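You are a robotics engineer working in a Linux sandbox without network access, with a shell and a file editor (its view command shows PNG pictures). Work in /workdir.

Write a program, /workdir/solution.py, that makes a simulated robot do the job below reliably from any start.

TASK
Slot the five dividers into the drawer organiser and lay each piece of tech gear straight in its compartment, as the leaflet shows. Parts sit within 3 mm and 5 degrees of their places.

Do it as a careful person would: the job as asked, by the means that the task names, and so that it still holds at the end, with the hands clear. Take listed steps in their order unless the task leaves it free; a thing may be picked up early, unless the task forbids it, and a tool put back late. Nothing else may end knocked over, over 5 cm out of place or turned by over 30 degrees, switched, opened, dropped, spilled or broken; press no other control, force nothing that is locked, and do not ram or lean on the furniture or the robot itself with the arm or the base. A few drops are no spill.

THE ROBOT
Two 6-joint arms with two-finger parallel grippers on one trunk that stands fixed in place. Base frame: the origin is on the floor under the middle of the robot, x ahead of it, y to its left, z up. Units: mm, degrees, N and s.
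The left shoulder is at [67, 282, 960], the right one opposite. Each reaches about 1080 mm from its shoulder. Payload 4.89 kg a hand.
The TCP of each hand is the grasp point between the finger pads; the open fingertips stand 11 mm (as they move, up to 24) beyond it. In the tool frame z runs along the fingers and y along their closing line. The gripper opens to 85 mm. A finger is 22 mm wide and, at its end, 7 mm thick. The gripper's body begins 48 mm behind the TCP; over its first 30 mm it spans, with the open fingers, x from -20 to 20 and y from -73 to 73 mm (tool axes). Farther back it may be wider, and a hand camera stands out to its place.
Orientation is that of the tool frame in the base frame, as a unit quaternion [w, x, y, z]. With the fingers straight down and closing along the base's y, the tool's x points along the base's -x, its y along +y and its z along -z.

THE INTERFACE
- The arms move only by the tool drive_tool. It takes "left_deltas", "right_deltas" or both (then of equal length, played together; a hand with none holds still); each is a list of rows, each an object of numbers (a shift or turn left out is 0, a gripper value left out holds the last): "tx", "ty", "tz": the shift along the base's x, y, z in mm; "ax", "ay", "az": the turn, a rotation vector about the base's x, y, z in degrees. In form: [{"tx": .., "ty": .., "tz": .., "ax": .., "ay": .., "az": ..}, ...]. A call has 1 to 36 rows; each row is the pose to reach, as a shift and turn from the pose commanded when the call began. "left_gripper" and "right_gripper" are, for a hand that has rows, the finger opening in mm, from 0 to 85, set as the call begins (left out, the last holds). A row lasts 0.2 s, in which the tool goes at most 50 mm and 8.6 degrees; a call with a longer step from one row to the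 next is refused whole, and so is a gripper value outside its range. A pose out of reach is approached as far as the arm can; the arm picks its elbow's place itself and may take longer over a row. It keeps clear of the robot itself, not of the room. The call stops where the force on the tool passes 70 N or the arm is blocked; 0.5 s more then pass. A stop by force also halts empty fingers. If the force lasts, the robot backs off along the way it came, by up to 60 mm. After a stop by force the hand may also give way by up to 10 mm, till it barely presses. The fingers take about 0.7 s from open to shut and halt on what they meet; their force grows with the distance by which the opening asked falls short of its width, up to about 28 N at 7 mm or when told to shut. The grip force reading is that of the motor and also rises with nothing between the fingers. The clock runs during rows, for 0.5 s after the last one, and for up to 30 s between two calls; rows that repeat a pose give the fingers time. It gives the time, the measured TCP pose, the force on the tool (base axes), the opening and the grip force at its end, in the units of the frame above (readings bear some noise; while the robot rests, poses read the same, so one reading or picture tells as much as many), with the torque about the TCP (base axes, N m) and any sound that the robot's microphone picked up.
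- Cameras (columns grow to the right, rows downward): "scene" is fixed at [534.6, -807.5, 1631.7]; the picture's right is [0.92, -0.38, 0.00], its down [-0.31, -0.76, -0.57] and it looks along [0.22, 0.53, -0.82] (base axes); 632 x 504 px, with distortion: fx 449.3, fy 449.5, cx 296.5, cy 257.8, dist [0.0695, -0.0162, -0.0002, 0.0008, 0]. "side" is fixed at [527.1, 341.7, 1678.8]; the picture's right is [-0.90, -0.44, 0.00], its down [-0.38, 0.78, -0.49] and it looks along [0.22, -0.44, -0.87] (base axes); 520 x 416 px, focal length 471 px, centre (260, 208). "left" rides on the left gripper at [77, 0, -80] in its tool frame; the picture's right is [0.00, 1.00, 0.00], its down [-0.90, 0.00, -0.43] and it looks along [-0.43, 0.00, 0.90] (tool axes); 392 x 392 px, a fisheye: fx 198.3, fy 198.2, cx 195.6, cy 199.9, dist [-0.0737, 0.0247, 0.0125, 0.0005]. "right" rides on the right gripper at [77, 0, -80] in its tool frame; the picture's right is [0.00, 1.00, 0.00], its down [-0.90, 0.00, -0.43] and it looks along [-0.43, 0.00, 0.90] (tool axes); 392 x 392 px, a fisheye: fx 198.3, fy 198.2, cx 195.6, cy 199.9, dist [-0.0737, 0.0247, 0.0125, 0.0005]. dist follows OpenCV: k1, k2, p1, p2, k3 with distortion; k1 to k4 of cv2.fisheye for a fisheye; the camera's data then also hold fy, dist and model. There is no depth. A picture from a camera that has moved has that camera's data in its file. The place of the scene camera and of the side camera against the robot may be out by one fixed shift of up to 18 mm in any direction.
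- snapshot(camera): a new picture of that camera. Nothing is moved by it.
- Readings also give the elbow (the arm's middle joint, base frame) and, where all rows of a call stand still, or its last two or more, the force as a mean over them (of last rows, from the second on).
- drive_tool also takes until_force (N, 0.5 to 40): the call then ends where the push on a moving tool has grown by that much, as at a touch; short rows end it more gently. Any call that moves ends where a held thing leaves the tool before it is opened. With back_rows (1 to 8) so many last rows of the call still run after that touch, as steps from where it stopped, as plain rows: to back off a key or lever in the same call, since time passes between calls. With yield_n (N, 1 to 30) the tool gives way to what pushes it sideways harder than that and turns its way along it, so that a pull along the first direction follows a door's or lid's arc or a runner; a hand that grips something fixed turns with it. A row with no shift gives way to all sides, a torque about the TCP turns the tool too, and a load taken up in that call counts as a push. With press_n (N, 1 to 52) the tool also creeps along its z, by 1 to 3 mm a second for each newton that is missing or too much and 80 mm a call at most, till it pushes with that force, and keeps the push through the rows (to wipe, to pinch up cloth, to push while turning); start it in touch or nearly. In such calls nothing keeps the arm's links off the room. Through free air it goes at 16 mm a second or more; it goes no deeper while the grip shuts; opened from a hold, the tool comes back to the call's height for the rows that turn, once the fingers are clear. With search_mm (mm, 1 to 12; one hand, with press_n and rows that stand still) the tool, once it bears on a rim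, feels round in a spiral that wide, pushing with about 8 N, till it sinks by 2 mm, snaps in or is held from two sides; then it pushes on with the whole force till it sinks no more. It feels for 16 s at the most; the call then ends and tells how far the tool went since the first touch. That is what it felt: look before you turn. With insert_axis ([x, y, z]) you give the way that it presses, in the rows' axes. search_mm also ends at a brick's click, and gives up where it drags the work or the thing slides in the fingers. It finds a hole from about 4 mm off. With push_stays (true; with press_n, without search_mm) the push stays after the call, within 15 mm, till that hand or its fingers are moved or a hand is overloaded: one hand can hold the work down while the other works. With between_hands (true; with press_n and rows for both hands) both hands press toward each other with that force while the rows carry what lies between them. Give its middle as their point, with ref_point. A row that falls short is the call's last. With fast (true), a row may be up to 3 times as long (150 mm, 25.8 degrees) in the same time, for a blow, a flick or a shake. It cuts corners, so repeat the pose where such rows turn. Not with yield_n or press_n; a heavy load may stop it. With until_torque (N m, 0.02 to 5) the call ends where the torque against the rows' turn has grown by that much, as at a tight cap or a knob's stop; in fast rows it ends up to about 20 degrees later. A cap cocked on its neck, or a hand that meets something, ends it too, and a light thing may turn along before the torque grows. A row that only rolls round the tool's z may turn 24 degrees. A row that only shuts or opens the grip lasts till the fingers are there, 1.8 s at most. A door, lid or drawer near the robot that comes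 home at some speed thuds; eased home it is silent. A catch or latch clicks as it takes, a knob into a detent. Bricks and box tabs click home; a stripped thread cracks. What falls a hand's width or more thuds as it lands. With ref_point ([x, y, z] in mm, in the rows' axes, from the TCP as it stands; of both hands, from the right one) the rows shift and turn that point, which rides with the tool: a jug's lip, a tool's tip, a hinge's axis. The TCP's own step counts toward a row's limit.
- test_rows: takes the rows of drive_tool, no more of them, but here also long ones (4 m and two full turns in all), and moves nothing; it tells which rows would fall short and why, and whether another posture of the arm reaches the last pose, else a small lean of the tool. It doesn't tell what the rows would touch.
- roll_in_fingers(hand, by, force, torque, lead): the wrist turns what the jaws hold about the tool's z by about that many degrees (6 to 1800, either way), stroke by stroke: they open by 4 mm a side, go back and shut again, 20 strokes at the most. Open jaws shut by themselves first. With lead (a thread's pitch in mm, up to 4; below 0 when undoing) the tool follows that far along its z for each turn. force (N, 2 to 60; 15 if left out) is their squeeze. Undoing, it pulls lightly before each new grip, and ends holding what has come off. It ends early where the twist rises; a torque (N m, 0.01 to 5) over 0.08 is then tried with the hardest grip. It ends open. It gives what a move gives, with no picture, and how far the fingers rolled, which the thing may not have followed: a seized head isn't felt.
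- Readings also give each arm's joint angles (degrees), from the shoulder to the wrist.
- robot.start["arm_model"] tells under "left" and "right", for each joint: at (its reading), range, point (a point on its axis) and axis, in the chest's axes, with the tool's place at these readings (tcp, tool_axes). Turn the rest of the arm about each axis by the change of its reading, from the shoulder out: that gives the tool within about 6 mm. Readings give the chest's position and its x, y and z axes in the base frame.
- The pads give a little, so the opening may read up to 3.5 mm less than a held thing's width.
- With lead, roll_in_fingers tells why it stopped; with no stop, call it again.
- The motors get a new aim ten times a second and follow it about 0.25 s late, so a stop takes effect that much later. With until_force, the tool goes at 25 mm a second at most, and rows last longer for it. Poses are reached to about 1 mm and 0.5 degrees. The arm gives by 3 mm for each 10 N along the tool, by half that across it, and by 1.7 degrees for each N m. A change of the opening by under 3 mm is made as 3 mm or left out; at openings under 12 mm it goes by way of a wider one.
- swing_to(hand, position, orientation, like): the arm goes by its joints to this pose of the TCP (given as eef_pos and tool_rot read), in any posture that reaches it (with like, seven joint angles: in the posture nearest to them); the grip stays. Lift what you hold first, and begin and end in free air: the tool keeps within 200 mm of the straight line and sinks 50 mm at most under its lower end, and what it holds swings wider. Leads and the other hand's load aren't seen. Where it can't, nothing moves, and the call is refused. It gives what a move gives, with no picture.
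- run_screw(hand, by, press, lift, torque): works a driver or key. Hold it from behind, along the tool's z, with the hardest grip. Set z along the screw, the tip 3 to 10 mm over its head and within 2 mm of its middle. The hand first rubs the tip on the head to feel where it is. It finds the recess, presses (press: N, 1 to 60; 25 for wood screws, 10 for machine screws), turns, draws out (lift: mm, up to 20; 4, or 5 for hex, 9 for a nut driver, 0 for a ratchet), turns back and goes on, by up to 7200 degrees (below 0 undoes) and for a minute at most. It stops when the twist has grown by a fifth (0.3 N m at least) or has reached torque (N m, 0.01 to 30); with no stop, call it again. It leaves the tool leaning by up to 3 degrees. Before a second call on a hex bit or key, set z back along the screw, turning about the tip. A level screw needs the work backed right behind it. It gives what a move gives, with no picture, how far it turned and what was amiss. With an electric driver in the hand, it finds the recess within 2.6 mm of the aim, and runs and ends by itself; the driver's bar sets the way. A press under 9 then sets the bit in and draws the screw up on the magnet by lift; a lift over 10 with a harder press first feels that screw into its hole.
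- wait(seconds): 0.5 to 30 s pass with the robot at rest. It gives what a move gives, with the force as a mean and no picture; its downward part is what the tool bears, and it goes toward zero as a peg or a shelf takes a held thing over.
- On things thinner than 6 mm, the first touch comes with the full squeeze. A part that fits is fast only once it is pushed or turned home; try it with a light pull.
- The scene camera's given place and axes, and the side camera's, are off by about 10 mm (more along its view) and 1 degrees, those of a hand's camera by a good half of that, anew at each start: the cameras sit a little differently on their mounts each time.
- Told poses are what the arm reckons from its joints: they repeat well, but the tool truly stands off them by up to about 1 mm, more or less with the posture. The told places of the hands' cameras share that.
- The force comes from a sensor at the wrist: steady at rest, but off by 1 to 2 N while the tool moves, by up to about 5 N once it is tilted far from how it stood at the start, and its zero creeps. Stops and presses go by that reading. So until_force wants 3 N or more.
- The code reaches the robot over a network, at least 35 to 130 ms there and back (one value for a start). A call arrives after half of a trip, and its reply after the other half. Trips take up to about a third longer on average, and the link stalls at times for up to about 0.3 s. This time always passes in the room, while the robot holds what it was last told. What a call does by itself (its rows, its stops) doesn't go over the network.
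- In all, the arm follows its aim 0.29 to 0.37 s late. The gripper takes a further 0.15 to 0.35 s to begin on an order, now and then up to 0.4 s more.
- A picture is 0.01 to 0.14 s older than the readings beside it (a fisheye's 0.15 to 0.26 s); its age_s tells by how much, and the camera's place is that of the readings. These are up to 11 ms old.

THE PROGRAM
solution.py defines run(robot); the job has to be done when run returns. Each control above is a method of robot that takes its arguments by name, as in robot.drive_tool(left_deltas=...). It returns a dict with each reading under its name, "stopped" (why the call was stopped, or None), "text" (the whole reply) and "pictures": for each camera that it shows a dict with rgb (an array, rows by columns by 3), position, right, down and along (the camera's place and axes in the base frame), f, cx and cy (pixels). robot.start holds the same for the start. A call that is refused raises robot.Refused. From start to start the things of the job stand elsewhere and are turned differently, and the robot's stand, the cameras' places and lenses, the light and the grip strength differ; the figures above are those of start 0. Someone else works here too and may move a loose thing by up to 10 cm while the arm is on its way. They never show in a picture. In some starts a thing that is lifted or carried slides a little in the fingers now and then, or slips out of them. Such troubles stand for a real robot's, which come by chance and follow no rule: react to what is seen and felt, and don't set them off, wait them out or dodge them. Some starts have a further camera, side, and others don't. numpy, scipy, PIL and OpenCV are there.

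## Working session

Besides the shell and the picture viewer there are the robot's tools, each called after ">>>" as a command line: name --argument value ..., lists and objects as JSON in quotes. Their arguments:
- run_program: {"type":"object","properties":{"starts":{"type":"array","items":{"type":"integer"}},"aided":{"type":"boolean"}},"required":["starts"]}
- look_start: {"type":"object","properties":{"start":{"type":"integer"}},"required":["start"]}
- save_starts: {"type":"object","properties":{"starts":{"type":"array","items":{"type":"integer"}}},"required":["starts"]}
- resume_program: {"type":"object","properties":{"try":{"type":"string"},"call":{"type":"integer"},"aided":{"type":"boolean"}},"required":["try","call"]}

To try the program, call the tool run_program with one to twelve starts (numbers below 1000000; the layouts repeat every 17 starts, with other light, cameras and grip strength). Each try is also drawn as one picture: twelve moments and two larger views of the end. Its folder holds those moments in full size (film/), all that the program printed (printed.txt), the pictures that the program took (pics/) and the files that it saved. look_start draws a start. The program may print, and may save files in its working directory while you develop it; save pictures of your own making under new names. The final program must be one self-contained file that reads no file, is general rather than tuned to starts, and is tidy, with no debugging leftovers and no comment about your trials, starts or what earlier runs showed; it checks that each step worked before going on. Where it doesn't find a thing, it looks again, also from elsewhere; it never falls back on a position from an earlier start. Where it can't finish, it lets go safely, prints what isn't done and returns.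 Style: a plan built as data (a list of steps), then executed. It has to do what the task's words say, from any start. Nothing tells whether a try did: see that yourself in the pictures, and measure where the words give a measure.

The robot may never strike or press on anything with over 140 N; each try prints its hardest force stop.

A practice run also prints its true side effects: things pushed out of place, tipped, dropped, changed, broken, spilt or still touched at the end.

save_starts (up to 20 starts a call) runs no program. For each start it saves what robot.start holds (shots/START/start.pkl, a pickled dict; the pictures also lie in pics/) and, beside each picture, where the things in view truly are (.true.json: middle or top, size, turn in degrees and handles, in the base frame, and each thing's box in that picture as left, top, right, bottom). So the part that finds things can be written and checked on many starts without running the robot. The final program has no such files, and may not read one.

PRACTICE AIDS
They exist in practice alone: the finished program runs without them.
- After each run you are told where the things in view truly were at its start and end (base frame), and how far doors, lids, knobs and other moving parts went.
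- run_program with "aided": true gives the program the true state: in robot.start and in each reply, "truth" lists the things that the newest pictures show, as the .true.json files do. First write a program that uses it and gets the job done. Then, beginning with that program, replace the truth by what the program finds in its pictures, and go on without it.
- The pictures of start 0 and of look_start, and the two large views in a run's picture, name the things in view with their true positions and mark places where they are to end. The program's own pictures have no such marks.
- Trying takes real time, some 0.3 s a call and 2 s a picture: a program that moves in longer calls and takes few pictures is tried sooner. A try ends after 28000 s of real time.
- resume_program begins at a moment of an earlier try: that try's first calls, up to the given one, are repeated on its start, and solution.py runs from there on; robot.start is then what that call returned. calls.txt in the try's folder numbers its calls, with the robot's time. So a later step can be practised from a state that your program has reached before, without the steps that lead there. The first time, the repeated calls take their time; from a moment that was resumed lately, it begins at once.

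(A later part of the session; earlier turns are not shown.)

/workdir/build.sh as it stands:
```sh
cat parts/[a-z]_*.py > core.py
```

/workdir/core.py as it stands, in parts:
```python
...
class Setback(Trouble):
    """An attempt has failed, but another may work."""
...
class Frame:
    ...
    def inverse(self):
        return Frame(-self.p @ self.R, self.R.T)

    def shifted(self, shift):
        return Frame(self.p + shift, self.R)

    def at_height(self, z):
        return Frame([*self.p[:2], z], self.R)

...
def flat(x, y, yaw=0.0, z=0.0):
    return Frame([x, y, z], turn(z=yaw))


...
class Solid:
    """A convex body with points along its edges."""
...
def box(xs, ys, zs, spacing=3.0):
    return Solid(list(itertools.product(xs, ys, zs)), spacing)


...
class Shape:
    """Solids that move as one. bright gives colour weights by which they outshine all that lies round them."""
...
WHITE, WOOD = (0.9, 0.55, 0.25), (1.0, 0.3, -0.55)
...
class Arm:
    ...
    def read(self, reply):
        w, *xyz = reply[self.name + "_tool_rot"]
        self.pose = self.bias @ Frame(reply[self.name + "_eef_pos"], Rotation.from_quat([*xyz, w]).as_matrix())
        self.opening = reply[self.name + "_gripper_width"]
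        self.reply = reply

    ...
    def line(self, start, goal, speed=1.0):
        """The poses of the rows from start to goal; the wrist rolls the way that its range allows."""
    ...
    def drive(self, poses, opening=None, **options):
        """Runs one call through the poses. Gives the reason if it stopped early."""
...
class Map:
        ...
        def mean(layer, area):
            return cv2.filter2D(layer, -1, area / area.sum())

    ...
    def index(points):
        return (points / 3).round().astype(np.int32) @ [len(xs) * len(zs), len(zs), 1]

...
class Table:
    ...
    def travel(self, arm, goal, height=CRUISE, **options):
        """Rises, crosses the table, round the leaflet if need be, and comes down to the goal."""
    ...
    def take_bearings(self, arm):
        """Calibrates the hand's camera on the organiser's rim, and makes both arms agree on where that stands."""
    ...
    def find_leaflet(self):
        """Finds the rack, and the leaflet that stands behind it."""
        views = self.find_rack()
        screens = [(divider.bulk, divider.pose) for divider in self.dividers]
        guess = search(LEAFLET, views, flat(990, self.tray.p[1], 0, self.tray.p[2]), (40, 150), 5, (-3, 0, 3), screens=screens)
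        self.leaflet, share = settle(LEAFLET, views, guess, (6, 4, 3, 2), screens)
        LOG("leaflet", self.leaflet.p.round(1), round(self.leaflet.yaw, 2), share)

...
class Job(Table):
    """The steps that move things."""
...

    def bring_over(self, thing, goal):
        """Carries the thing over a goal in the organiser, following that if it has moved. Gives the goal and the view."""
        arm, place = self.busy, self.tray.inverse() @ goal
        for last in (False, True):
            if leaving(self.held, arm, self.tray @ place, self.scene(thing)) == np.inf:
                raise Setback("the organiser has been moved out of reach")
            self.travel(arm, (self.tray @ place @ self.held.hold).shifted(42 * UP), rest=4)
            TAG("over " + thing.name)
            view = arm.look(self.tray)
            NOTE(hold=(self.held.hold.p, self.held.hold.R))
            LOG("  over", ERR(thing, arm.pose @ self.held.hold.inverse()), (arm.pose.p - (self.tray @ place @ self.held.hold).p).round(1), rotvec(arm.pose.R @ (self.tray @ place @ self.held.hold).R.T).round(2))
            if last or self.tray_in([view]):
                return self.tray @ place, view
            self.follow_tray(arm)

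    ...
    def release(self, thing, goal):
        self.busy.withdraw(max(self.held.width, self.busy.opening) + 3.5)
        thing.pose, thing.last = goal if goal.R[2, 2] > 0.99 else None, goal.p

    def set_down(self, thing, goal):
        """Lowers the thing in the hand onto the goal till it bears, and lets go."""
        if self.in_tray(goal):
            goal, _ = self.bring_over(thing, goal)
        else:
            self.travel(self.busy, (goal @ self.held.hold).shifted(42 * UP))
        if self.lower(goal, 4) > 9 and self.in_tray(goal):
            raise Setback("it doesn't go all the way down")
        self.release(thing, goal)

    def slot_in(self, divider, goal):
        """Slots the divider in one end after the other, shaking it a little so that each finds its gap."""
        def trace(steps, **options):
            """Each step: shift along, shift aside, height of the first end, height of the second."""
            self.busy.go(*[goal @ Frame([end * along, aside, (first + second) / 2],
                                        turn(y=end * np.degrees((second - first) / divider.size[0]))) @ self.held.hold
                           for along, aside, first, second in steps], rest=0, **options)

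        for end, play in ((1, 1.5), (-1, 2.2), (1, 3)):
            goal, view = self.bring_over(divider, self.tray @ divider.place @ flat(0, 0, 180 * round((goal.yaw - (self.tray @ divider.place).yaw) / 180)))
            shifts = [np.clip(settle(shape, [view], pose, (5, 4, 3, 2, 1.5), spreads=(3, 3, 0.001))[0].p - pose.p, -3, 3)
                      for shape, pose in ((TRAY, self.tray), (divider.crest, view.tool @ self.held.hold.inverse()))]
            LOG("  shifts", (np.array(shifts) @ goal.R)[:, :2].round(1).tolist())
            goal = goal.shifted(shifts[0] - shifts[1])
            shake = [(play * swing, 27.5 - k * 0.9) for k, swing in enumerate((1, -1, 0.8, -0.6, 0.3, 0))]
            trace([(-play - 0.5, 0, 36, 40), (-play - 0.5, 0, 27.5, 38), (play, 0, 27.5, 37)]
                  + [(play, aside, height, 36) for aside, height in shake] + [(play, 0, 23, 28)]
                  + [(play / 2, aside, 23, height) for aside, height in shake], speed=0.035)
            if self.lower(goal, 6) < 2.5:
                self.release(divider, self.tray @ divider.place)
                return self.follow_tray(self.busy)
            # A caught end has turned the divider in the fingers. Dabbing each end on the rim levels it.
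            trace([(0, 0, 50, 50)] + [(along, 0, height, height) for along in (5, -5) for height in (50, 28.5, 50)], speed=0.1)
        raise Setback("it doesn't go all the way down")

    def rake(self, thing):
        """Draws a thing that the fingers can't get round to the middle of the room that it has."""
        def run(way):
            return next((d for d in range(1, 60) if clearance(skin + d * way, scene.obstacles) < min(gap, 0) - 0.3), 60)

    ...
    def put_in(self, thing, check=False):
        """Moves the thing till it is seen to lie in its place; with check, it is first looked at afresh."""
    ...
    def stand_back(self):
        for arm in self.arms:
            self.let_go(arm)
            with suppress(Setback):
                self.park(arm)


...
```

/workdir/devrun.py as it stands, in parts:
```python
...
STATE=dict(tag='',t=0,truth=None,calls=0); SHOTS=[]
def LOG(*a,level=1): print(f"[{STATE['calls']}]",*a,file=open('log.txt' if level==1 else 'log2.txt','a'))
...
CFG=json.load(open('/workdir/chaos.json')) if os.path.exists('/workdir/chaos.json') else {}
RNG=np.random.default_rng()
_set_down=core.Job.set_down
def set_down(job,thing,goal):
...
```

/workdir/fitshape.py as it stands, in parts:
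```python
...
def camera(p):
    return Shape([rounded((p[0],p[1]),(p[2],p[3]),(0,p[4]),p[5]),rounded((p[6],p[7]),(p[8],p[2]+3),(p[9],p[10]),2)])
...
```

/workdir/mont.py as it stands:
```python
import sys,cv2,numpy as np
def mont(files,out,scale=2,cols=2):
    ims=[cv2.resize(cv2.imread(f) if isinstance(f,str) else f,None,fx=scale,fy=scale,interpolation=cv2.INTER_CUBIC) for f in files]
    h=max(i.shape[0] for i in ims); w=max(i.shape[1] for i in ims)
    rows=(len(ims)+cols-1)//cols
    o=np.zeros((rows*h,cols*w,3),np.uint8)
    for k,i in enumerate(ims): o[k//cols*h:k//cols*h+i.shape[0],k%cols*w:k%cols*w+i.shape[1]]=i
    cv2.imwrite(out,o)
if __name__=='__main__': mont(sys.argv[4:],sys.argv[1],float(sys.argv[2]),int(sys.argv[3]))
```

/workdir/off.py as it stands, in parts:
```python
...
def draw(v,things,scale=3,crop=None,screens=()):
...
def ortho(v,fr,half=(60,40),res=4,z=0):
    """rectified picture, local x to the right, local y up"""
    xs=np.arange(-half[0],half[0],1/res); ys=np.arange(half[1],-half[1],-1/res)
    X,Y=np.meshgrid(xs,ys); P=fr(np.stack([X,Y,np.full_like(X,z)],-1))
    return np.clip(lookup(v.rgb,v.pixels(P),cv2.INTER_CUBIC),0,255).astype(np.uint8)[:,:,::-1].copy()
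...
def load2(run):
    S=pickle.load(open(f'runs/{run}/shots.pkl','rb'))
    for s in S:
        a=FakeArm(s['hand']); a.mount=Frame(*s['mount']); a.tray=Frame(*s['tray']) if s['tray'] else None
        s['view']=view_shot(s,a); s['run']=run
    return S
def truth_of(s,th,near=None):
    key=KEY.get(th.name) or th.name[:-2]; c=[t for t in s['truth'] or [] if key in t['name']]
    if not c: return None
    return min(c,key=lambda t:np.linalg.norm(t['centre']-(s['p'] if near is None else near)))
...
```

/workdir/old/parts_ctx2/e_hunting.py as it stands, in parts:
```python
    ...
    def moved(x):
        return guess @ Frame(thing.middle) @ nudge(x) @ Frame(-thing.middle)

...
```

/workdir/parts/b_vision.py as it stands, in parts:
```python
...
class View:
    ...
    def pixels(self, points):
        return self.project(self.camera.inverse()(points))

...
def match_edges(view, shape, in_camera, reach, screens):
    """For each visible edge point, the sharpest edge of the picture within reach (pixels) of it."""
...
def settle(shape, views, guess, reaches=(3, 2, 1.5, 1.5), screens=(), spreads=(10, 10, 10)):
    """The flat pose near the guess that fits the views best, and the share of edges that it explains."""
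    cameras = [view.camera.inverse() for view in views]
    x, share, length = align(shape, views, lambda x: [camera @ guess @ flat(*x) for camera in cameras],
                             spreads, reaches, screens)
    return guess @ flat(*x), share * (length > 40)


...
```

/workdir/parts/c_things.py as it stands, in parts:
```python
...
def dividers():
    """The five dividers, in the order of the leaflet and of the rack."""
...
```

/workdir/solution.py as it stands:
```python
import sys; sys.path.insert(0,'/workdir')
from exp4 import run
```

```bash
cd /workdir && python3 - <<'E'
def sub(f,a,b):
    s=open(f).read(); assert s.count(a)==1,(f,a,s.count(a)); open(f,'w').write(s.replace(a,b))
H='parts/h_job.py'
sub(H,'''    def bring_over(self, thing, goal):
        """Carries the thing over a goal in the organiser, following that if it has moved. Gives the goal and the view."""
        arm, place = self.busy, self.tray.inverse() @ goal''','''    def bring_over(self, thing, place):
        """Carries the thing over a place in the organiser, following that if it has moved. Gives the goal and the view."""
        arm = self.busy''')
sub(H,"goal, _ = self.bring_over(thing, goal)","goal, _ = self.bring_over(thing, self.tray.inverse() @ goal)")
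sub(H,'''        for end, play in ((1, 1.5), (-1, 2.2), (1, 3)):
            goal, view = self.bring_over(divider, self.tray @ divider.place @ flat(0, 0, 180 * round((goal.yaw - (self.tray @ divider.place).yaw) / 180)))''','''        place = self.tray.inverse() @ goal
        for end, play in ((1, 1.5), (-1, 2.2), (1, 3)):
            goal, view = self.bring_over(divider, place)''')
sub(H,"self.release(divider, self.tray @ divider.place)","self.release(divider, self.tray @ place)")
s=open('devrun.py').read()
a=s.index('_set_down=core'); b=s.index('def run(')
s=s[:a]+'''def chaos(real):
  def f(job,thing,goal):
    """test only: lets go of the thing somewhere on the way"""
    n=STATE.setdefault('drops',{}); grasp=job.held; arm=grasp.arm
    if n.get(thing.name,0)<CFG.get('each',1) and RNG.random()<CFG.get('dividers' if thing.crest else 'gear',0):
        n[thing.name]=n.get(thing.name,0)+1
        end=(goal@grasp.hold).shifted(52*core.UP); start=arm.aim.at_height(end.p[2]); rows=arm.line(start,end,.7)
        k=int(len(rows)*min(1.0,RNG.uniform(CFG.get('from',0.15),CFG.get('to',1.1)))); k=max(k,1)
        job.travel(arm,rows[k-1]); LOG('  CHAOS drop at',k,'of',len(rows))
        arm.load=None
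        arm.drive(rows[k:k+2]+[rows[min(k+1,len(rows)-1)]]*5,min(85,grasp.width+22))
        raise core.Setback('it slipped out of the fingers')
    return real(job,thing,goal)
  return f
core.Job.set_down=chaos(core.Job.set_down); core.Job.slot_in=chaos(core.Job.slot_in)
'''+s[b:]
open('devrun.py','w').write(s)
E
sh build.sh; python3 -c "import devrun"
cat > exp5.py <<'E'
import devrun, core
from core import *
def main(robot):
    J=Job(robot); a=J.right; J.take_bearings(a); J.find_leaflet()
    for th in J.dividers: J.put_in(th)
    J.stand_back()
def run(robot): devrun.run(robot,main)
E
printf "import sys; sys.path.insert(0,'/workdir')\nfrom exp5 import run\n" > solution.py
```

```text
(no output)
```

>>> run_program --starts '[9,6,4,12]' --aided true

```text
start 9: the program ran to its end; ended at 753 s after 281 calls; force stops 0; side effects: none; picture: runs/020_start9/film.png
truly, at the start (base frame, mm): drawer organiser middle [736.0, -110.0, 757.0], turned -90.0 degrees; long divider middle [883.0, -113.0, 758.0], turned -88.0 degrees; long divider middle [907.0, -112.0, 758.0], turned -88.0 degrees; short divider middle [931.0, -112.0, 758.0], turned -88.0 degrees; short divider middle [955.0, -111.0, 758.0], turned -88.0 degrees; short divider middle [979.0, -110.0, 758.0], turned -88.0 degrees; pink travel mouse middle [625.0, -412.0, 755.0], turned 96.0 degrees; green clip microphone carton middle [695.0, 145.0, 757.0], turned 22.0 degrees; purple power bank middle [872.0, 145.0, 752.0], turned 88.0 degrees; mini shotgun microphone middle [970.0, -404.0, 757.0], turned -10.0 degrees; white watch strap carton middle [725.0, 282.0, 752.0], turned -17.0 degrees; folded red tripod middle [926.0, -542.0, 753.0], turned 170.0 degrees; blue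 phone clamp middle [797.0, 132.0, 756.0], turned -9.0 degrees; orange battery case middle [719.0, -378.0, 750.0], turned -33.0 degrees; grey action camera middle [840.0, -358.0, 761.0], turned -23.0 degrees; yellow card safe middle [952.0, 221.0, 750.0], turned -37.0 degrees
truly, at the end (base frame, mm): drawer organiser middle [735.0, -109.0, 757.0], turned -90.0 degrees; long divider middle [703.0, -108.0, 758.0], turned -90.0 degrees; long divider middle [767.0, -108.0, 758.0], turned -90.0 degrees; short divider middle [735.0, -43.0, 758.0], turned -180.0 degrees; short divider middle [735.0, -108.0, 758.0], turned 180.0 degrees; short divider middle [736.0, -173.0, 758.0], turned 180.0 degrees; pink travel mouse middle [625.0, -412.0, 755.0], turned 96.0 degrees; green clip microphone carton middle [695.0, 145.0, 757.0], turned 22.0 degrees; purple power bank middle [872.0, 145.0, 752.0], turned 88.0 degrees; mini shotgun microphone middle [970.0, -404.0, 757.0], turned -10.0 degrees; white watch strap carton middle [725.0, 282.0, 752.0], turned -17.0 degrees; folded red tripod middle [926.0, -542.0, 753.0], turned 170.0 degrees; blue phone clamp middle [797.0, 132.0, 756.0], turned -9.0 degrees; orange battery case middle [719.0, -378.0, 750.0], turned -33.0 degrees; grey action camera middle [840.0, -358.0, 761.0], turned -23.0 degrees; yellow card safe middle [952.0, 221.0, 750.0], turned -37.0 degrees
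long divider 1: it slipped out of the fingers
short divider 2: it doesn't go all the way down

start 6: the program ran to its end; ended at 572 s after 222 calls; force stops 0; side effects: none; picture: runs/020_start6/film.png
truly, at the start (base frame, mm): drawer organiser middle [721.0, -220.0, 757.0], turned -90.0 degrees; long divider middle [881.0, -204.0, 758.0], turned -88.0 degrees; long divider middle [905.0, -203.0, 758.0], turned -88.0 degrees; short divider middle [929.0, -202.0, 758.0], turned -88.0 degrees; short divider middle [953.0, -201.0, 758.0], turned -88.0 degrees; short divider middle [977.0, -200.0, 758.0], turned -88.0 degrees; pink travel mouse middle [680.0, -497.0, 755.0], turned 8.0 degrees; green clip microphone carton middle [656.0, 41.0, 757.0], turned -17.0 degrees; purple power bank middle [947.0, 173.0, 752.0], turned -39.0 degrees; mini shotgun microphone middle [828.0, -496.0, 757.0], turned -104.0 degrees; white watch strap carton middle [801.0, 224.0, 752.0], turned 152.0 degrees; folded red tripod middle [923.0, -575.0, 753.0], turned -129.0 degrees; blue phone clamp middle [764.0, 50.0, 756.0], turned 51.0 degrees; orange battery case middle [780.0, -610.0, 750.0], turned 115.0 degrees; grey action camera middle [1041.0, -475.0, 761.0], turned -51.0 degrees; yellow card safe middle [982.0, 53.0, 750.0], turned 117.0 degrees
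truly, at the end (base frame, mm): drawer organiser middle [721.0, -220.0, 757.0], turned -90.0 degrees; long divider middle [689.0, -220.0, 758.0], turned -90.0 degrees; long divider middle [753.0, -220.0, 758.0], turned -90.0 degrees; short divider middle [722.0, -156.0, 758.0], turned 180.0 degrees; short divider middle [721.0, -220.0, 758.0], turned 0.0 degrees; short divider middle [721.0, -285.0, 758.0], turned 180.0 degrees; pink travel mouse middle [680.0, -497.0, 755.0], turned 8.0 degrees; green clip microphone carton middle [656.0, 41.0, 757.0], turned -17.0 degrees; purple power bank middle [947.0, 173.0, 752.0], turned -39.0 degrees; mini shotgun microphone middle [828.0, -496.0, 757.0], turned -104.0 degrees; white watch strap carton middle [801.0, 224.0, 752.0], turned 152.0 degrees; folded red tripod middle [923.0, -575.0, 753.0], turned -129.0 degrees; blue phone clamp middle [764.0, 50.0, 756.0], turned 51.0 degrees; orange battery case middle [780.0, -610.0, 750.0], turned 115.0 degrees; grey action camera middle [1041.0, -475.0, 761.0], turned -51.0 degrees; yellow card safe middle [982.0, 53.0, 750.0], turned 117.0 degrees

start 4: the program ran to its end; ended at 534 s after 211 calls; force stops 0; side effects: none; picture: runs/020_start4/film.png
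truly, at the start (base frame, mm): drawer organiser middle [727.0, -126.0, 757.0], turned -88.0 degrees; long divider middle [890.0, -110.0, 758.0], turned -90.0 degrees; long divider middle [914.0, -110.0, 758.0], turned -90.0 degrees; short divider middle [938.0, -110.0, 758.0], turned -90.0 degrees; short divider middle [962.0, -110.0, 758.0], turned -90.0 degrees; short divider middle [986.0, -110.0, 758.0], turned -90.0 degrees; pink travel mouse middle [701.0, -497.0, 755.0], turned 169.0 degrees; green clip microphone carton middle [665.0, 107.0, 757.0], turned 3.0 degrees; purple power bank middle [838.0, 213.0, 752.0], turned 3.0 degrees; mini shotgun microphone middle [665.0, -403.0, 757.0], turned 180.0 degrees; white watch strap carton middle [755.0, 341.0, 752.0], turned -174.0 degrees; folded red tripod middle [820.0, -472.0, 753.0], turned 164.0 degrees; blue phone clamp middle [639.0, 208.0, 756.0], turned 135.0 degrees; orange battery case middle [899.0, -587.0, 750.0], turned 160.0 degrees; grey action camera middle [816.0, -546.0, 761.0], turned -37.0 degrees; yellow card safe middle [867.0, 132.0, 750.0], turned -70.0 degrees
truly, at the end (base frame, mm): drawer organiser middle [727.0, -126.0, 757.0], turned -88.0 degrees; long divider middle [695.0, -127.0, 758.0], turned -88.0 degrees; long divider middle [759.0, -125.0, 758.0], turned -88.0 degrees; short divider middle [725.0, -61.0, 758.0], turned -178.0 degrees; short divider middle [727.0, -126.0, 758.0], turned -178.0 degrees; short divider middle [730.0, -191.0, 758.0], turned -178.0 degrees; pink travel mouse middle [701.0, -497.0, 755.0], turned 169.0 degrees; green clip microphone carton middle [665.0, 107.0, 757.0], turned 3.0 degrees; purple power bank middle [838.0, 213.0, 752.0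], turned 3.0 degrees; mini shotgun microphone middle [665.0, -403.0, 757.0], turned 180.0 degrees; white watch strap carton middle [755.0, 341.0, 752.0], turned -174.0 degrees; folded red tripod middle [820.0, -472.0, 753.0], turned 164.0 degrees; blue phone clamp middle [639.0, 208.0, 756.0], turned 135.0 degrees; orange battery case middle [899.0, -587.0, 750.0], turned 160.0 degrees; grey action camera middle [816.0, -546.0, 761.0], turned -37.0 degrees; yellow card safe middle [867.0, 132.0, 750.0], turned -70.0 degrees

start 12: the program ran to its end; ended at 884 s after 324 calls; force stops 0; side effects: none; picture: runs/020_start12/film.png
truly, at the start (base frame, mm): drawer organiser middle [736.0, -210.0, 757.0], turned -90.0 degrees; long divider middle [887.0, -232.0, 758.0], turned -90.0 degrees; long divider middle [911.0, -232.0, 758.0], turned -90.0 degrees; short divider middle [935.0, -232.0, 758.0], turned -90.0 degrees; short divider middle [959.0, -232.0, 758.0], turned -90.0 degrees; short divider middle [983.0, -232.0, 758.0], turned -90.0 degrees; pink travel mouse middle [636.0, -464.0, 755.0], turned -26.0 degrees; green clip microphone carton middle [806.0, 44.0, 757.0], turned 102.0 degrees; purple power bank middle [774.0, 198.0, 752.0], turned -51.0 degrees; mini shotgun microphone middle [750.0, -533.0, 757.0], turned -124.0 degrees; white watch strap carton middle [638.0, 91.0, 752.0], turned -116.0 degrees; folded red tripod middle [859.0, -646.0, 753.0], turned 136.0 degrees; blue phone clamp middle [891.0, 161.0, 756.0], turned -163.0 degrees; orange battery case middle [627.0, -641.0, 750.0], turned 0.0 degrees; grey action camera middle [840.0, -442.0, 761.0], turned 117.0 degrees; yellow card safe middle [1019.0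, 220.0, 750.0], turned -32.0 degrees
truly, at the end (base frame, mm): drawer organiser middle [736.0, -213.0, 757.0], turned -90.0 degrees; long divider middle [704.0, -213.0, 758.0], turned -90.0 degrees; long divider middle [768.0, -213.0, 758.0], turned -90.0 degrees; short divider middle [737.0, -148.0, 758.0], turned -180.0 degrees; short divider middle [737.0, -213.0, 758.0], turned -180.0 degrees; short divider middle [736.0, -277.0, 758.0], turned 0.0 degrees; pink travel mouse middle [636.0, -464.0, 755.0], turned -26.0 degrees; green clip microphone carton middle [806.0, 44.0, 757.0], turned 102.0 degrees; purple power bank middle [774.0, 198.0, 752.0], turned -51.0 degrees; mini shotgun microphone middle [750.0, -533.0, 757.0], turned -124.0 degrees; white watch strap carton middle [638.0, 91.0, 752.0], turned -116.0 degrees; folded red tripod middle [859.0, -646.0, 753.0], turned 136.0 degrees; blue phone clamp middle [891.0, 161.0, 756.0], turned -163.0 degrees; orange battery case middle [627.0, -641.0, 750.0], turned 0.0 degrees; grey action camera middle [840.0, -442.0, 761.0], turned 117.0 degrees; yellow card safe middle [1019.0, 220.0, 750.0], turned -32.0 degrees
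short divider 2: it slipped out of the fingers
short divider 2: the organiser wasn't seen clearly
short divider 3: the rack wasn't found
short divider 3: the fingers didn't close on it
```

```bash
cd /workdir; cat > L.sh <<'E'
#!/bin/sh
# usage: L.sh run from to
cut -c1-${W:-170} runs/$1/log.txt | awk -F'[][]' -v a=${2:-0} -v b=${3:-99999} '$2>=a && $2<=b' | sed 's/  */ /g; s/\[ /[/g; s/ \]/]/g; s/\.0,/,/g' | grep -v -E "${X:-^$}"
E
chmod +x L.sh; X=" tray|closed False" ./L.sh 020_start9; echo; X=" tray|closed False|hover|cost" ./L.sh 020_start6
```

```text
[31] right [-3.6 -7.66 -3.35] [-0.37 -0.04 0.2] [735.41 -109.21 739.4] -0.05 0.9940669132565007
[38] rack [2.7 -13.3 0.] 1.76 0.98
[38] leaflet [1000.7 -113.9 739.4] -0.04 0.81441122519503
[46] rack [0.1 0. 0.] -0.04 0.97
[46] long divider 1 [('right', 14, [92, 0, -0, 0.0], [0, 0, 32.3])] cost 0.4 to [-32. 0. 4.] [0. 0. 1.]
[48] hover [0.7 -0. 0.] 0.1 0.98
[51] STOP stopped in row 3 (right hand): the held thing left the tool; the commanded pose is now the measured one
[51] SETBACK it slipped out of the fingers
[63] hunt [882. -112. 739.] -> [146.5 -2.7 18.] [0. 0. 1.] 91 merit 1.15 truth [-0.9 -0.1 0.6] -0
[63] long divider 1 [('right', 14, [91, 0, 0, -0.0], [0, 0, 32.3])] cost 0.3 to [-32. 0. 4.] [0. 0. 1.]
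[65] hover [-0.6 -0.1 0.] 0.1 0.91
[70] over [-0.6 -0.1 0.9] 0 [-0.5 -0.2 41.7] [0. 0. 0.05]
[70] shifts [[-0, 0.3], [0.6, 1.5]]
[73] down [0.2 0.9 0.] 4.0
[83] TRAY [0.2 0.4 0.] 0.03 1.0
[88] check 2 [0.8 -0.2] 0.0 0.96 truth [0. 0. 0.] 0
[95] rack [0.1 -1. 0.] -0.07 0.98
[95] long divider 2 [('right', 14, [92, 0, -0, 0.0], [0, 0, 32.3])] cost 0.4 to [32. 0. 4.] [0. 0. 1.]
[97] hover [-0.9 0.1 0.] 0.1 0.95
[102] over [1.4 0. 0.6] -0 [-0.6 0.3 42.] [0. 0.16 0.11]
[102] shifts [[-0, -0.2], [-0.1, -1.0]]
[105] down [0. 0.4 0.1] 4.0
[115] TRAY [0.1 -0.2 0.] -0.04 1.0
[120] check 2 [0.7 0.3] 0.0 0.97 truth [-0. -0. 0.] 0
[128] rack [-0.1 -0.8 0.] 0.05 0.98
[128] short divider 1 [('right', 14, [92, 10, 0, -0.0], [2.3, -0, 33.8])] cost 0.7 to [-0. 64. 4.] [0. 0. 1.]
[130] hover [-0.1 0. 0.] 0.0 0.79
[136] over [1.4 0.5 1.2] -0 tilt 1 vs 0 [-0.5 0.3 41.4] [-0.35 -0.21 0.15]
[136] shifts [[-0.6, 0.5], [1.8, -1.3]]
[140] down [0.1 0.6 -0.1] 4.0
[150] TRAY [-0.3 -0. 0.] 0.05 1.0
[155] check 2 [0.1 0.4] 0.1 0.79 truth [-0. -0.4 0.] 0
[163] rack [-0.1 -0.7 0.] -0.06 0.99
[163] short divider 2 [('right', 15, [92, 10, -4, 0.0], [2.3, -0.9, 34.2])] cost 2.5 to [0. 0. 4.] [0. 0. 1.]
[165] hover [0.1 0.2 0.] 0.3 0.89
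[171] over [1.3 -0.4 -3.4] 0 tilt 1 vs 0 [-0. -0.3 42.] [0.12 0.24 -0.1]
[171] shifts [[-0.7, -0.5], [0.3, -1.2]]
[175] down [-0.2 -0. 4.1] 4.0
[176] down [-0.1 0.1 4.1] 4.0
[180] over [0.5 0.4 -3.1] 0 tilt 1 vs 0 [0.1 0.5 41.7] [0. 0.13 0.01]
[180] shifts [[-0.1, -0.5], [0, -1.0]]
[184] down [1.3 -0.1 4.4] 4.0
[185] down [1. 0.1 4.3] 4.0
[189] over [0.5 -0.2 -4.] 0 tilt 1 vs 0 [0.1 -0.1 41.6] [-0.11 0.02 -0.]
[189] shifts [[-0.5, -1.1], [0.5, -1.4]]
[193] down [-0.4 0.2 4.4] 4.0
[194] down [-0.4 0.2 4.4] 4.0
[196] SETBACK it doesn't go all the way down
[219] TRAY [-1.8 1.5 0.] -0.04 1.0
[219] hunt [731. -110. 739.] -> [5.4 -0.4 35.6] [0.11 0. 0.99] 0 merit 1.21 truth [1. -1. 0.9] 0 tilt 6 vs 6
[219] short divider 2 [('right', 18, [-0, 0, -6, 0.0], [0, 0, 32.3])] cost 0.1 to [0. 0. 4.] [0. 0. 1.]
[225] over [0.6 0.3 1.8] 0 [-0.3 0.3 41.8] [-0.23 0. 0.04]
[225] shifts [[0.6, 0.7], [0.2, 1.5]]
[229] down [-0. 0. -0.7] 4.0
[239] TRAY [0.8 0.2 0.] 0.03 1.0
[245] check 2 [-0.6 -0.4] 0.2 0.77 truth [-0. 1. 0.] 0
[252] rack [0.1 0.7 0.] -0.07 0.98
[252] short divider 3 [('right', 19.8, [93, 20, -7, 0.0], [4.5, -1.7, 35.3])] cost 4.7 to [0. -64. 4.] [0. 0. 1.]
[254] hover [-0.3 0.3 0.] 0.2 0.9
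[260] over [-0.1 0.3 0.2] 0 [-0.5 0.1 42.4] [0.13 -0.04 -0.08]
[260] shifts [[-0.9, -0.5], [0.9, -1.3]]
[264] down [-0.2 -0.5 0.9] 4.0
[274] TRAY [-0. 0.1 0.] -0.03 1.0
[279] check 2 [-0.1 -0.8] 0.1 0.88 truth [1.1 0.4 0.] 0
[281] end, cpu 39 pictures 88 t 753.4

[31] right [-2.02 -0.77 -5.64] [-0.7 -0.95 0.4] [720.42 -219.43 739.5] -0.3 0.9580061899523703
[38] rack [-16.3 -0.1 0.] 2.75 0.99
[38] leaflet [1001.2 -201.7 739.5] -0.05 0.8785183520677836
[46] rack [0.1 -0.2 0.] -0.0 0.99
[53] over [1.1 -0.3 0.6] 0 [-0.1 0.4 41.9] [-0. -0.16 0.14]
[62] TRAY [-0.2 0.2 0.] -0.0 0.99
[64] over [1.1 -0.2 1.] 0 [0. 0.1 41.5] [0.24 0.08 -0.02]
[64] shifts [[0, 0.4], [0.9, -0.3]]
[67] down [0.5 -0.7 -0.5] 3.8
[77] TRAY [-0.1 -0.1 0.] 0.05 1.0
[82] check 2 [0.4 -0.3] -0.1 0.96 truth [0.1 0. 0.] 0
[90] rack [-0.2 -0.9 0.] -0.03 0.99
[97] over [1.2 0.2 0.4] 0 [-0.3 -0.4 42.1] [0.16 -0. 0.26]
[97] shifts [[0, 0.5], [0.4, -0.9]]
[100] down [-0. -0.3 0.3] 3.8
[110] TRAY [-0. -0.3 0.] -0.02 1.0
[115] check 2 [0. 0.3] 0.1 0.95 truth [-0.2 1. 0.] 0
[123] rack [0.2 -0.3 0.] 0.05 1.0
[131] over [0.3 0.3 0.5] -0 tilt 1 vs 0 [-0.2 -0.4 42.] [-0.12 -0.23 0.28]
[131] shifts [[-0.8, 0.3], [1.3, -0.4]]
[135] down [0.1 0.6 -0.4] 3.8
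[145] TRAY [0.1 0.1 0.] -0.03 0.99
[150] check 2 [0.3 -0.] 0.0 0.83 truth [0.6 -0.4 0.] 0
[158] rack [-0.1 -0.6 0.] 0.1 0.99
[166] over [-0.1 -0.7 0.4] 0 [-0.1 0.3 42.1] [-0.02 0.1 0.09]
[166] shifts [[0.5, 0.1], [-0.5, 0.3]]
[170] down [0.1 -0.6 -0.4] 3.8
[180] TRAY [0.5 -0.1 0.] 0.03 0.99
[186] check 2 [-0.2 -0.1] -0.1 0.91 truth [-1. -0. 0.] 0
[193] rack [-0. -0.7 0.] -0.03 0.99
[201] over [-0.1 -0.1 0.1] 0 [-0.5 -0. 42.4] [0.13 -0.21 0.07]
[201] shifts [[-0.4, -0.1], [0.5, -0.5]]
[205] down [-0.2 -0. 0.3] 3.8
[215] TRAY [-0.3 0. 0.] -0.09 1.0
[220] check 2 [0.1 -0.3] 0.0 0.96 truth [0.4 -0.6 0.] 0
[222] end, cpu 16 pictures 75 t 571.7
```

```bash
cd /workdir && X="closed False" ./L.sh 020_start12 0 400
```

```text
[31] right [2.48 4.14 14.53] [-0.31 0.15 0.05] [736.31 -210.23 738.8] -0.05 0.998501914160863
[38] rack [21.6 -8.8 0.] 0.06 0.97
[38] leaflet [1002.3 -216.3 738.8] -0.11 0.9231372065082908
[46] rack [0. -0. 0.] 0.05 0.98
[46] long divider 1 [('right', 14, [90, 0, -0, 0.0], [0, 0, 32.3])] cost 0.4 to [-32. 0. 4.] [0. 0. 1.]
[48] hover [0.5 -0.3 0.] 0.1 0.97
[53] over [-0.2 0.8 1.2] 0 [-0.1 0. 42.] [0.08 -0.08 -0.11]
[53] tray [-0.3 -0. 0.] 0.13 1.0
[53] shifts [[0, -0.2], [-1.2, 0.9]]
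[56] down [0.4 0.3 0.] 3.9
[66] TRAY [0.1 -1.4 0.] 0.06 1.0
[71] tray [-0. 0.2 0.] 0.07 1.0
[71] check 2 [-0.4 0.2] 0.1 0.97 truth [-1. 0. 0.] -0
[79] rack [-0.1 0.6 0.] -0.04 0.98
[79] long divider 2 [('right', 14, [90, 0, -0, 0.0], [0, 0, 32.3])] cost 0.4 to [32. 0. 4.] [0. 0. 1.]
[81] hover [0.6 -0.5 0.] 0.0 0.98
[86] over [0.5 0.6 0.3] -0 [0. 0.1 41.9] [0.32 0. 0.15]
[86] tray [-0.7 0. 0.] 0.03 1.0
[86] shifts [[-0, -0.7], [-0.8, 0.4]]
[89] down [0.2 -0.5 0.3] 3.9
[99] TRAY [-0.1 -1. 0.] -0.03 1.0
[104] tray [-0.1 -0. 0.] 0.02 1.0
[104] check 2 [0.8 0.1] 0.1 0.97 truth [-0. -0. 0.] 0
[112] rack [-0. 0.3 0.] -0.03 0.98
[112] short divider 1 [('right', 14, [90, 0, -0, 0.0], [0, 0, 32.3])] cost 0.3 to [0. 64. 4.] [0. 0. 1.]
[114] hover [0. 0.2 0.] 0.0 1.0
[120] over [-0.9 -0.1 1.4] -0 [-0.1 0.2 41.8] [0.11 0.23 0.13]
[120] tray [0.2 0.2 0.] 0.03 0.98
[120] shifts [[-0.2, -0.2], [-0, -0.5]]
[124] down [-0.2 0. -0.4] 3.9
[134] TRAY [-0.2 0. 0.] 0.01 1.0
[139] tray [0. -0.4 0.] -0.01 1.0
[139] check 2 [0.7 -0.1] 0.1 0.86 truth [1. 0.6 0.] 0
[147] rack [0.2 0.5 0.] 0.06 0.94
[147] short divider 2 [('right', 14, [90, 10, 0, -0.0], [2.3, -0, 33.8])] cost 0.7 to [0. 0. 4.] [0. 0. 1.]
[149] hover [0.1 -0. 0.] 0.1 1.0
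[152] STOP stopped in row 3 (right hand): the held thing left the tool; the commanded pose is now the measured one
[152] SETBACK it slipped out of the fingers
[164] tray [0.1 -0. 0.] 0.04 0.91
[164] hunt [961. -234. 739.] -> [213.5 -19.3 12.4] [-0. -1. -0.03] 90 merit 0.96 truth [0. -1.8 0.6] 0 tilt 90 vs 92
[164] short divider 2 [('right', 38, [90, -0, -2, 0.0], [0, -22.3, 14.0]), ('left', 24, [-0, 0, -0, 0.0], [-54, 0, 32.3])] cost 2.5 to [0. 0. 4.] [0
[179] over [0.8 -0.3 1.] 0 [-0. 0.1 41.9] [-0.11 -0.23 -0.1]
[179] tray [-2.2 3.1 0.] -0.55 0.46
[187] TRAY [-8.2 12.7 0.] -0.66 0.39
[187] SETBACK the organiser wasn't seen clearly
[203] tray [0.1 -0. 0.] -0.01 0.99
[203] hunt [739. -131. 739.] -> [17. 134. 47.2] [-0.01 -0.01 1.] -105 merit 1.12 truth [0.3 -0.1 1.] 0 tilt 1 vs 1
[203] short divider 2 [('right', 18, [75, 1, 0, -0.0], [0, 0, 32.3])] cost 0.1 to [0. 0. 4.] [0. 0. 1.]
[209] over [-0.7 0.1 1.] -0 [0.1 -0.1 42.2] [-0.34 -0.34 0.13]
[209] tray [0.4 0.1 0.] 0.01 0.98
[209] shifts [[-0.4, -0.1], [0, -0.6]]
[213] down [-0.3 0.1 0.1] 3.9
[223] TRAY [0.1 -0. 0.] 0.01 1.0
[228] tray [0.1 -0.1 0.] 0.03 1.0
[228] check 2 [0.1 -0.6] 0.1 0.96 truth [1. 0. 0.] 0
[236] rack [-20.2 -0.2 0.] 0.01 0.72
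[244] rack [-0.4 -0.2 0.] -0.02 0.73
[252] rack [-0.5 -0.2 0.] -0.03 0.69
[252] SETBACK the rack wasn't found
[263] hunt [896. -433. 739.] -> [260.8 -116.7 13.1] [-0.02 -0.42 -0.91] 179 merit 0.4 truth [12.8 85.4 -47.] -89
[274] hunt [906. -483. 739.] -> [265.3 -93.6 21.6] [0.05 -0.08 -1.] 91 merit 0.8 truth [74.4 -14.5 7.] -1
[274] short divider 3 [('right', 10.5, [-87, 33, -6, 0.0], [65.4, -2.4, -11.4]), ('left', 24, [-0, -0, -20, 0.0], [-4.5, 0, 34.6])] cost 14.7 to [0. -64
[282] SETBACK the fingers didn't close on it
[293] hunt [1002. -306. 739.] -> [249. -19.2 18.] [-0. -0. 1.] -90 merit 1.05 truth [0.1 -0.2 1.2] 0
[293] short divider 3 [('right', 18.9, [-89, 20, -4, 0.0], [4.5, -0.9, 35.0])] cost 3.1 to [0. -64. 4.] [0. 0. 1.]
[296] hover [-0.2 0.1 0.] 0.1 0.86
[302] over [0.7 0.1 0.2] 0 tilt 1 vs 0 [0. 0.1 42.] [-0.36 -0.08 -0.05]
[302] tray [-0.1 0. 0.] 0.05 0.99
[302] shifts [[-0, 0.0], [0.8, 0.4]]
[306] down [0.5 0.1 0.4] 3.9
[316] TRAY [0.2 -0.1 0.] 0.02 1.0
[322] tray [-0. 0.1 0.] -0.03 1.0
[322] check 2 [-0. -0.4] 0.1 1.0 truth [-0. 0.4 0.] -0
[324] end, cpu 73 pictures 106 t 883.9
```

```bash
cd /workdir
cat > t24.py <<'E'
from off import *
S=load2('020_start12'); D=dividers()
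V=[s['view'] for s in S if 228<s['call']<=236]; d=D[4]; t=truth_of([s for s in S if s['call']==236][0],d,np.array([983,-232,758]))
pose=flat(*t['centre'][:2],t['yaw'],742.8)
p,sh=settle(d.crest,V,pose,(4,3,2,1.5)); print(sh,[settle(d.crest,[v],p)[1] for v in V])
cv2.imwrite('v1.png',np.hstack([draw(v,[(d.crest,p)],1.6) for v in V]))
E
python3 t24.py; X="closed False| tray|hover|cost|TRAY" ./L.sh 020_start4
```

```text
0.7560432633802757 [np.float64(0.6908415278289148), np.float64(0.9191467292292216), np.float64(0.6534687621964013)]
[31] right [-1.31 2.73 1.21] [-0.11 -0.02 0.48] [727.23 -126.77 739.4] 2.24 0.9957498476829315
[38] rack [-8.9 3. 0.] -2.31 0.99
[38] leaflet [1001.8 -102.8 739.4] -0.06 0.8141980971834163
[46] rack [0. 0.1 0.] 0.04 0.99
[53] over [-1.5 0.2 0.6] -0 [-0.4 -0.5 42.] [-0.16 -0. 0.03]
[53] shifts [[0, -0.2], [0.8, -0.0]]
[56] down [0.2 -0.4 0.4] 4.0
[71] check 2 [-0.1 -0.3] 0.0 0.97 truth [-1.2 0. 0.] -0
[79] rack [0.1 0. 0.] -0.02 0.99
[86] over [-0.8 0. 0.6] -0 [0. 0.4 42.] [0.24 -0.08 -0.08]
[86] shifts [[0, 0.2], [0.9, -0.4]]
[89] down [0.2 -0.7 -0.1] 4.0
[104] check 2 [-0.1 0.6] -0.1 0.97 truth [-0.7 1.1 0.] -0
[112] rack [0. -0. 0.] 0.0 0.99
[120] over [-1.2 -0.1 0.5] -0 [0.2 0.1 42.1] [0.17 -0.21 -0.11]
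[120] shifts [[-0.2, 0.1], [-0.4, 0.3]]
[124] down [-0.2 0.4 -0.1] 4.0
[139] check 2 [0.3 0.3] 0.1 0.89 truth [0.5 0.6 0.] -0
[147] rack [-0.1 -0.5 0.] -0.1 0.99
[155] over [-0.4 -0.4 0.8] -0 [-0.3 -0. 41.9] [0.26 0.19 0.26]
[155] shifts [[-0.5, -0.3], [-0.1, 0.3]]
[159] down [-0.6 -0.1 0.1] 4.0
[174] check 2 [-0. 0.] -0.0 0.89 truth [0. 0. 0.] -0
[182] rack [-0.2 -0.9 0.] -0.24 0.98
[190] over [-0.6 -0.7 -0.5] 0 [0.1 0.3 42.1] [-0.1 0.07 0.29]
[190] shifts [[-0.5, 0.2], [0.1, 0.5]]
[194] down [-0.6 -0.3 0.7] 4.0
[209] check 2 [0.5 -0.6] -0.2 0.97 truth [0.5 -0.7 0.] -0
[211] end, cpu 15 pictures 70 t 533.9
```

View /workdir/v1.png

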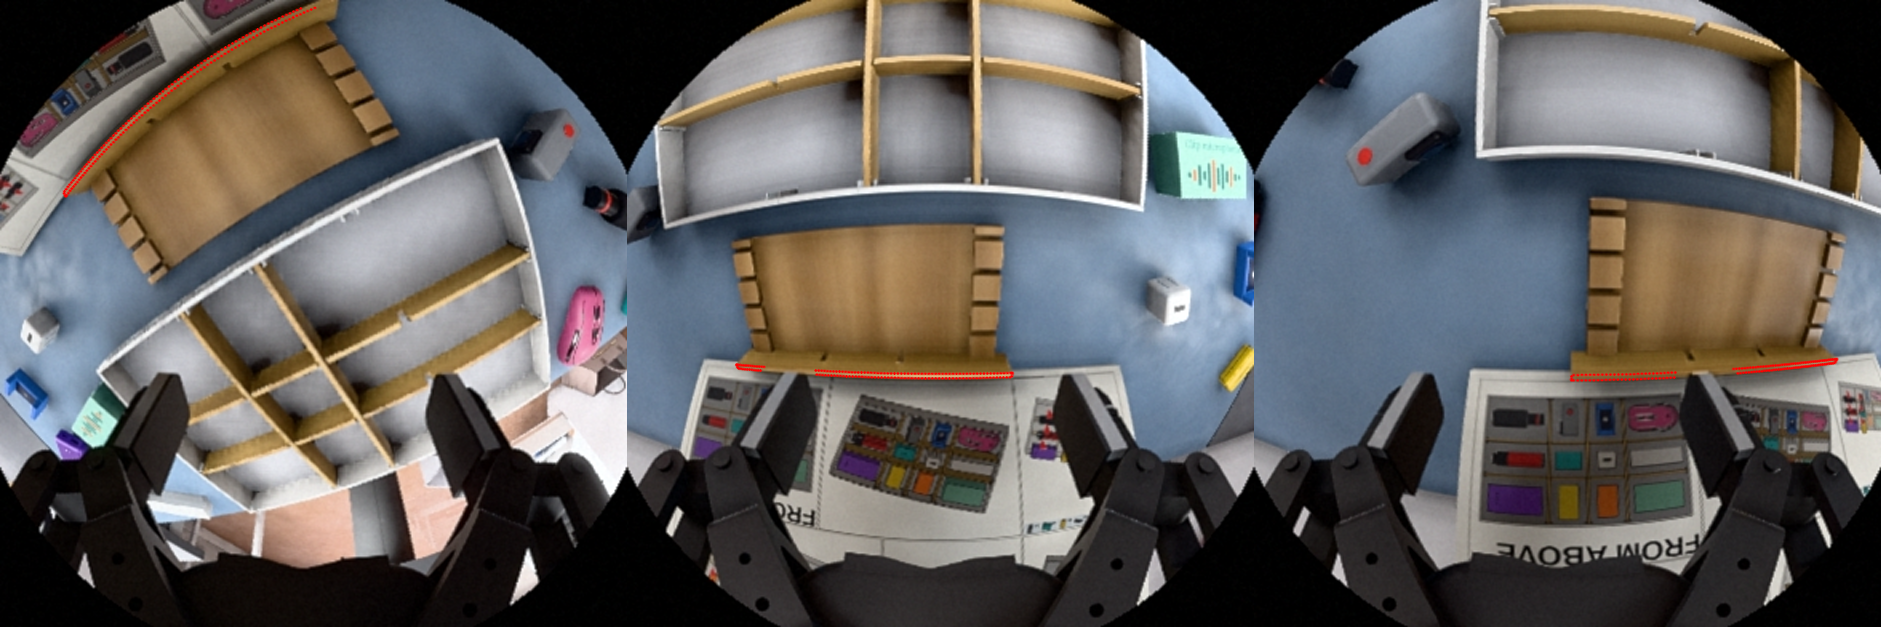

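```bash
cd /workdir && cat > t25.py <<'E'
from off import *
sets=[]
for run in ('020_start12','020_start4','020_start6','020_start9'):
    S=load2(run); R=[s for s in S if s['tag']=='rack']
    first=R[:3]; D=dividers()
    tops=Shape([Solid(d.slot(st.corners),2.5) for d in D for st in d.crest.solids],WOOD)
    t=truth_of(first[0],D[0],np.array([800,-200,758])); tray=first[0]['view'].tray
    rack,sh=settle(tops,[s['view'] for s in first],flat(*t['centre'][:2],t['yaw'],tray.p[2]+4),(4,3,2,1.5))
    sets.append((rack,[s['view'] for s in (R[-3:] if run!='020_start12' else R[-9:-6])],R))
def comb(x0,x1,top,y0,y1,gap):
    ys=[y0,*(24*k+s*gap for k in range(5) for s in (-1,1)),y1]
    return Shape([box((s*x0,s*x1),yy,(top-.05,top),2.5) for s in (-1,1) for yy in zip(ys[::2],ys[1::2])],WOOD)
def score(p):
    sh=comb(*p); out=[]
    for rack,V,_ in sets:
        q,s=settle(sh,V,rack,(3,2,1.5),[(dividers()[4].bulk,rack@flat(0,96))]); out.append((s,rack.inverse()@q))
    return out
def cost(p):
    sh=comb(*p); tot=0
    for rack,V,_ in sets:
        q,_=settle(sh,V,rack,(3,2),[(dividers()[4].bulk,rack@flat(0,96))])
        for v in V:
            pts,found,n,l,tr,_=match_edges(v,sh,v.camera.inverse()@q,2,[(dividers()[4].bulk,rack@flat(0,96))])
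            m=((v.pixels(q(pts))-found)*n).sum(1); tot+=np.mean(tr*np.exp(-m**2/.5))
    return -tot
p=np.array([83,101,14,-10,106,2.5]); best=cost(p)
for step in (2,1,.5):
    imp=True
    while imp:
        imp=False
        for i in range(6):
            for s in (-1,1):
                q=p.copy(); q[i]+=s*step*(.4 if i==5 else 1); c=cost(q)
                if c<best: best,p,imp=c,q,True
    print(p,best)
for s,e in score(p): print(round(s,2),e.p.round(1),round(e.yaw,2))
rack,V,_=sets[0]
cv2.imwrite('v1.png',np.vstack([ortho(v,rack@flat(0,48),(130,75),4,p[2]) for v in V[:2]]))
E
time python3 t25.py
```

```text
[ 85.  105.    6.   -8.  108.    2.5] -8.193332931220677
[ 85.  105.    7.   -8.  108.    2.5] -8.291234510879438
[ 85.  105.    6.5  -8.  108.    2.3] -8.498835543186816
0.98 [-0.2  1.7  0. ] -0.03
0.94 [-0.7 -1.   0. ] -0.37
0.95 [-0.3 -2.3  0. ] -0.03
0.93 [-0.4 -1.2  0. ] -0.33
real	1m1.796s
user	0m59.844s
sys	0m1.559s
```

```bash
cd /workdir && cat > t26.py <<'E'
from off import *
S=load2('020_start4'); R=[s for s in S if s['tag']=='rack']; D=dividers()
tops=Shape([Solid(d.slot(st.corners),2.5) for d in D for st in d.crest.solids],WOOD)
t=truth_of(R[0],D[0],np.array([800,-200,758])); tray=R[0]['view'].tray
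rack,sh=settle(tops,[s['view'] for s in R[:3]],flat(*t['centre'][:2],t['yaw'],tray.p[2]+4),(4,3,2,1.5))
def comb(x0,x1,top,y0,y1,gap):
    ys=[y0,*(24*k+s*gap for k in range(5) for s in (-1,1)),y1]
    return Shape([box((s*x0,s*x1),yy,(top-.05,top),2.5) for s in (-1,1) for yy in zip(ys[::2],ys[1::2])],WOOD)
rack=rack@flat(-.4,-1.4,-.37)
cv2.imwrite('v1.png',np.hstack([draw(s['view'],[(comb(85,105,6.5,-8,108,2.3),rack)],5,(rack([sx*90,40,5]),65)) for s,sx in zip(R[-3:],(1,1,-1))]))
E
python3 t26.py
```

```text
(no output)
```

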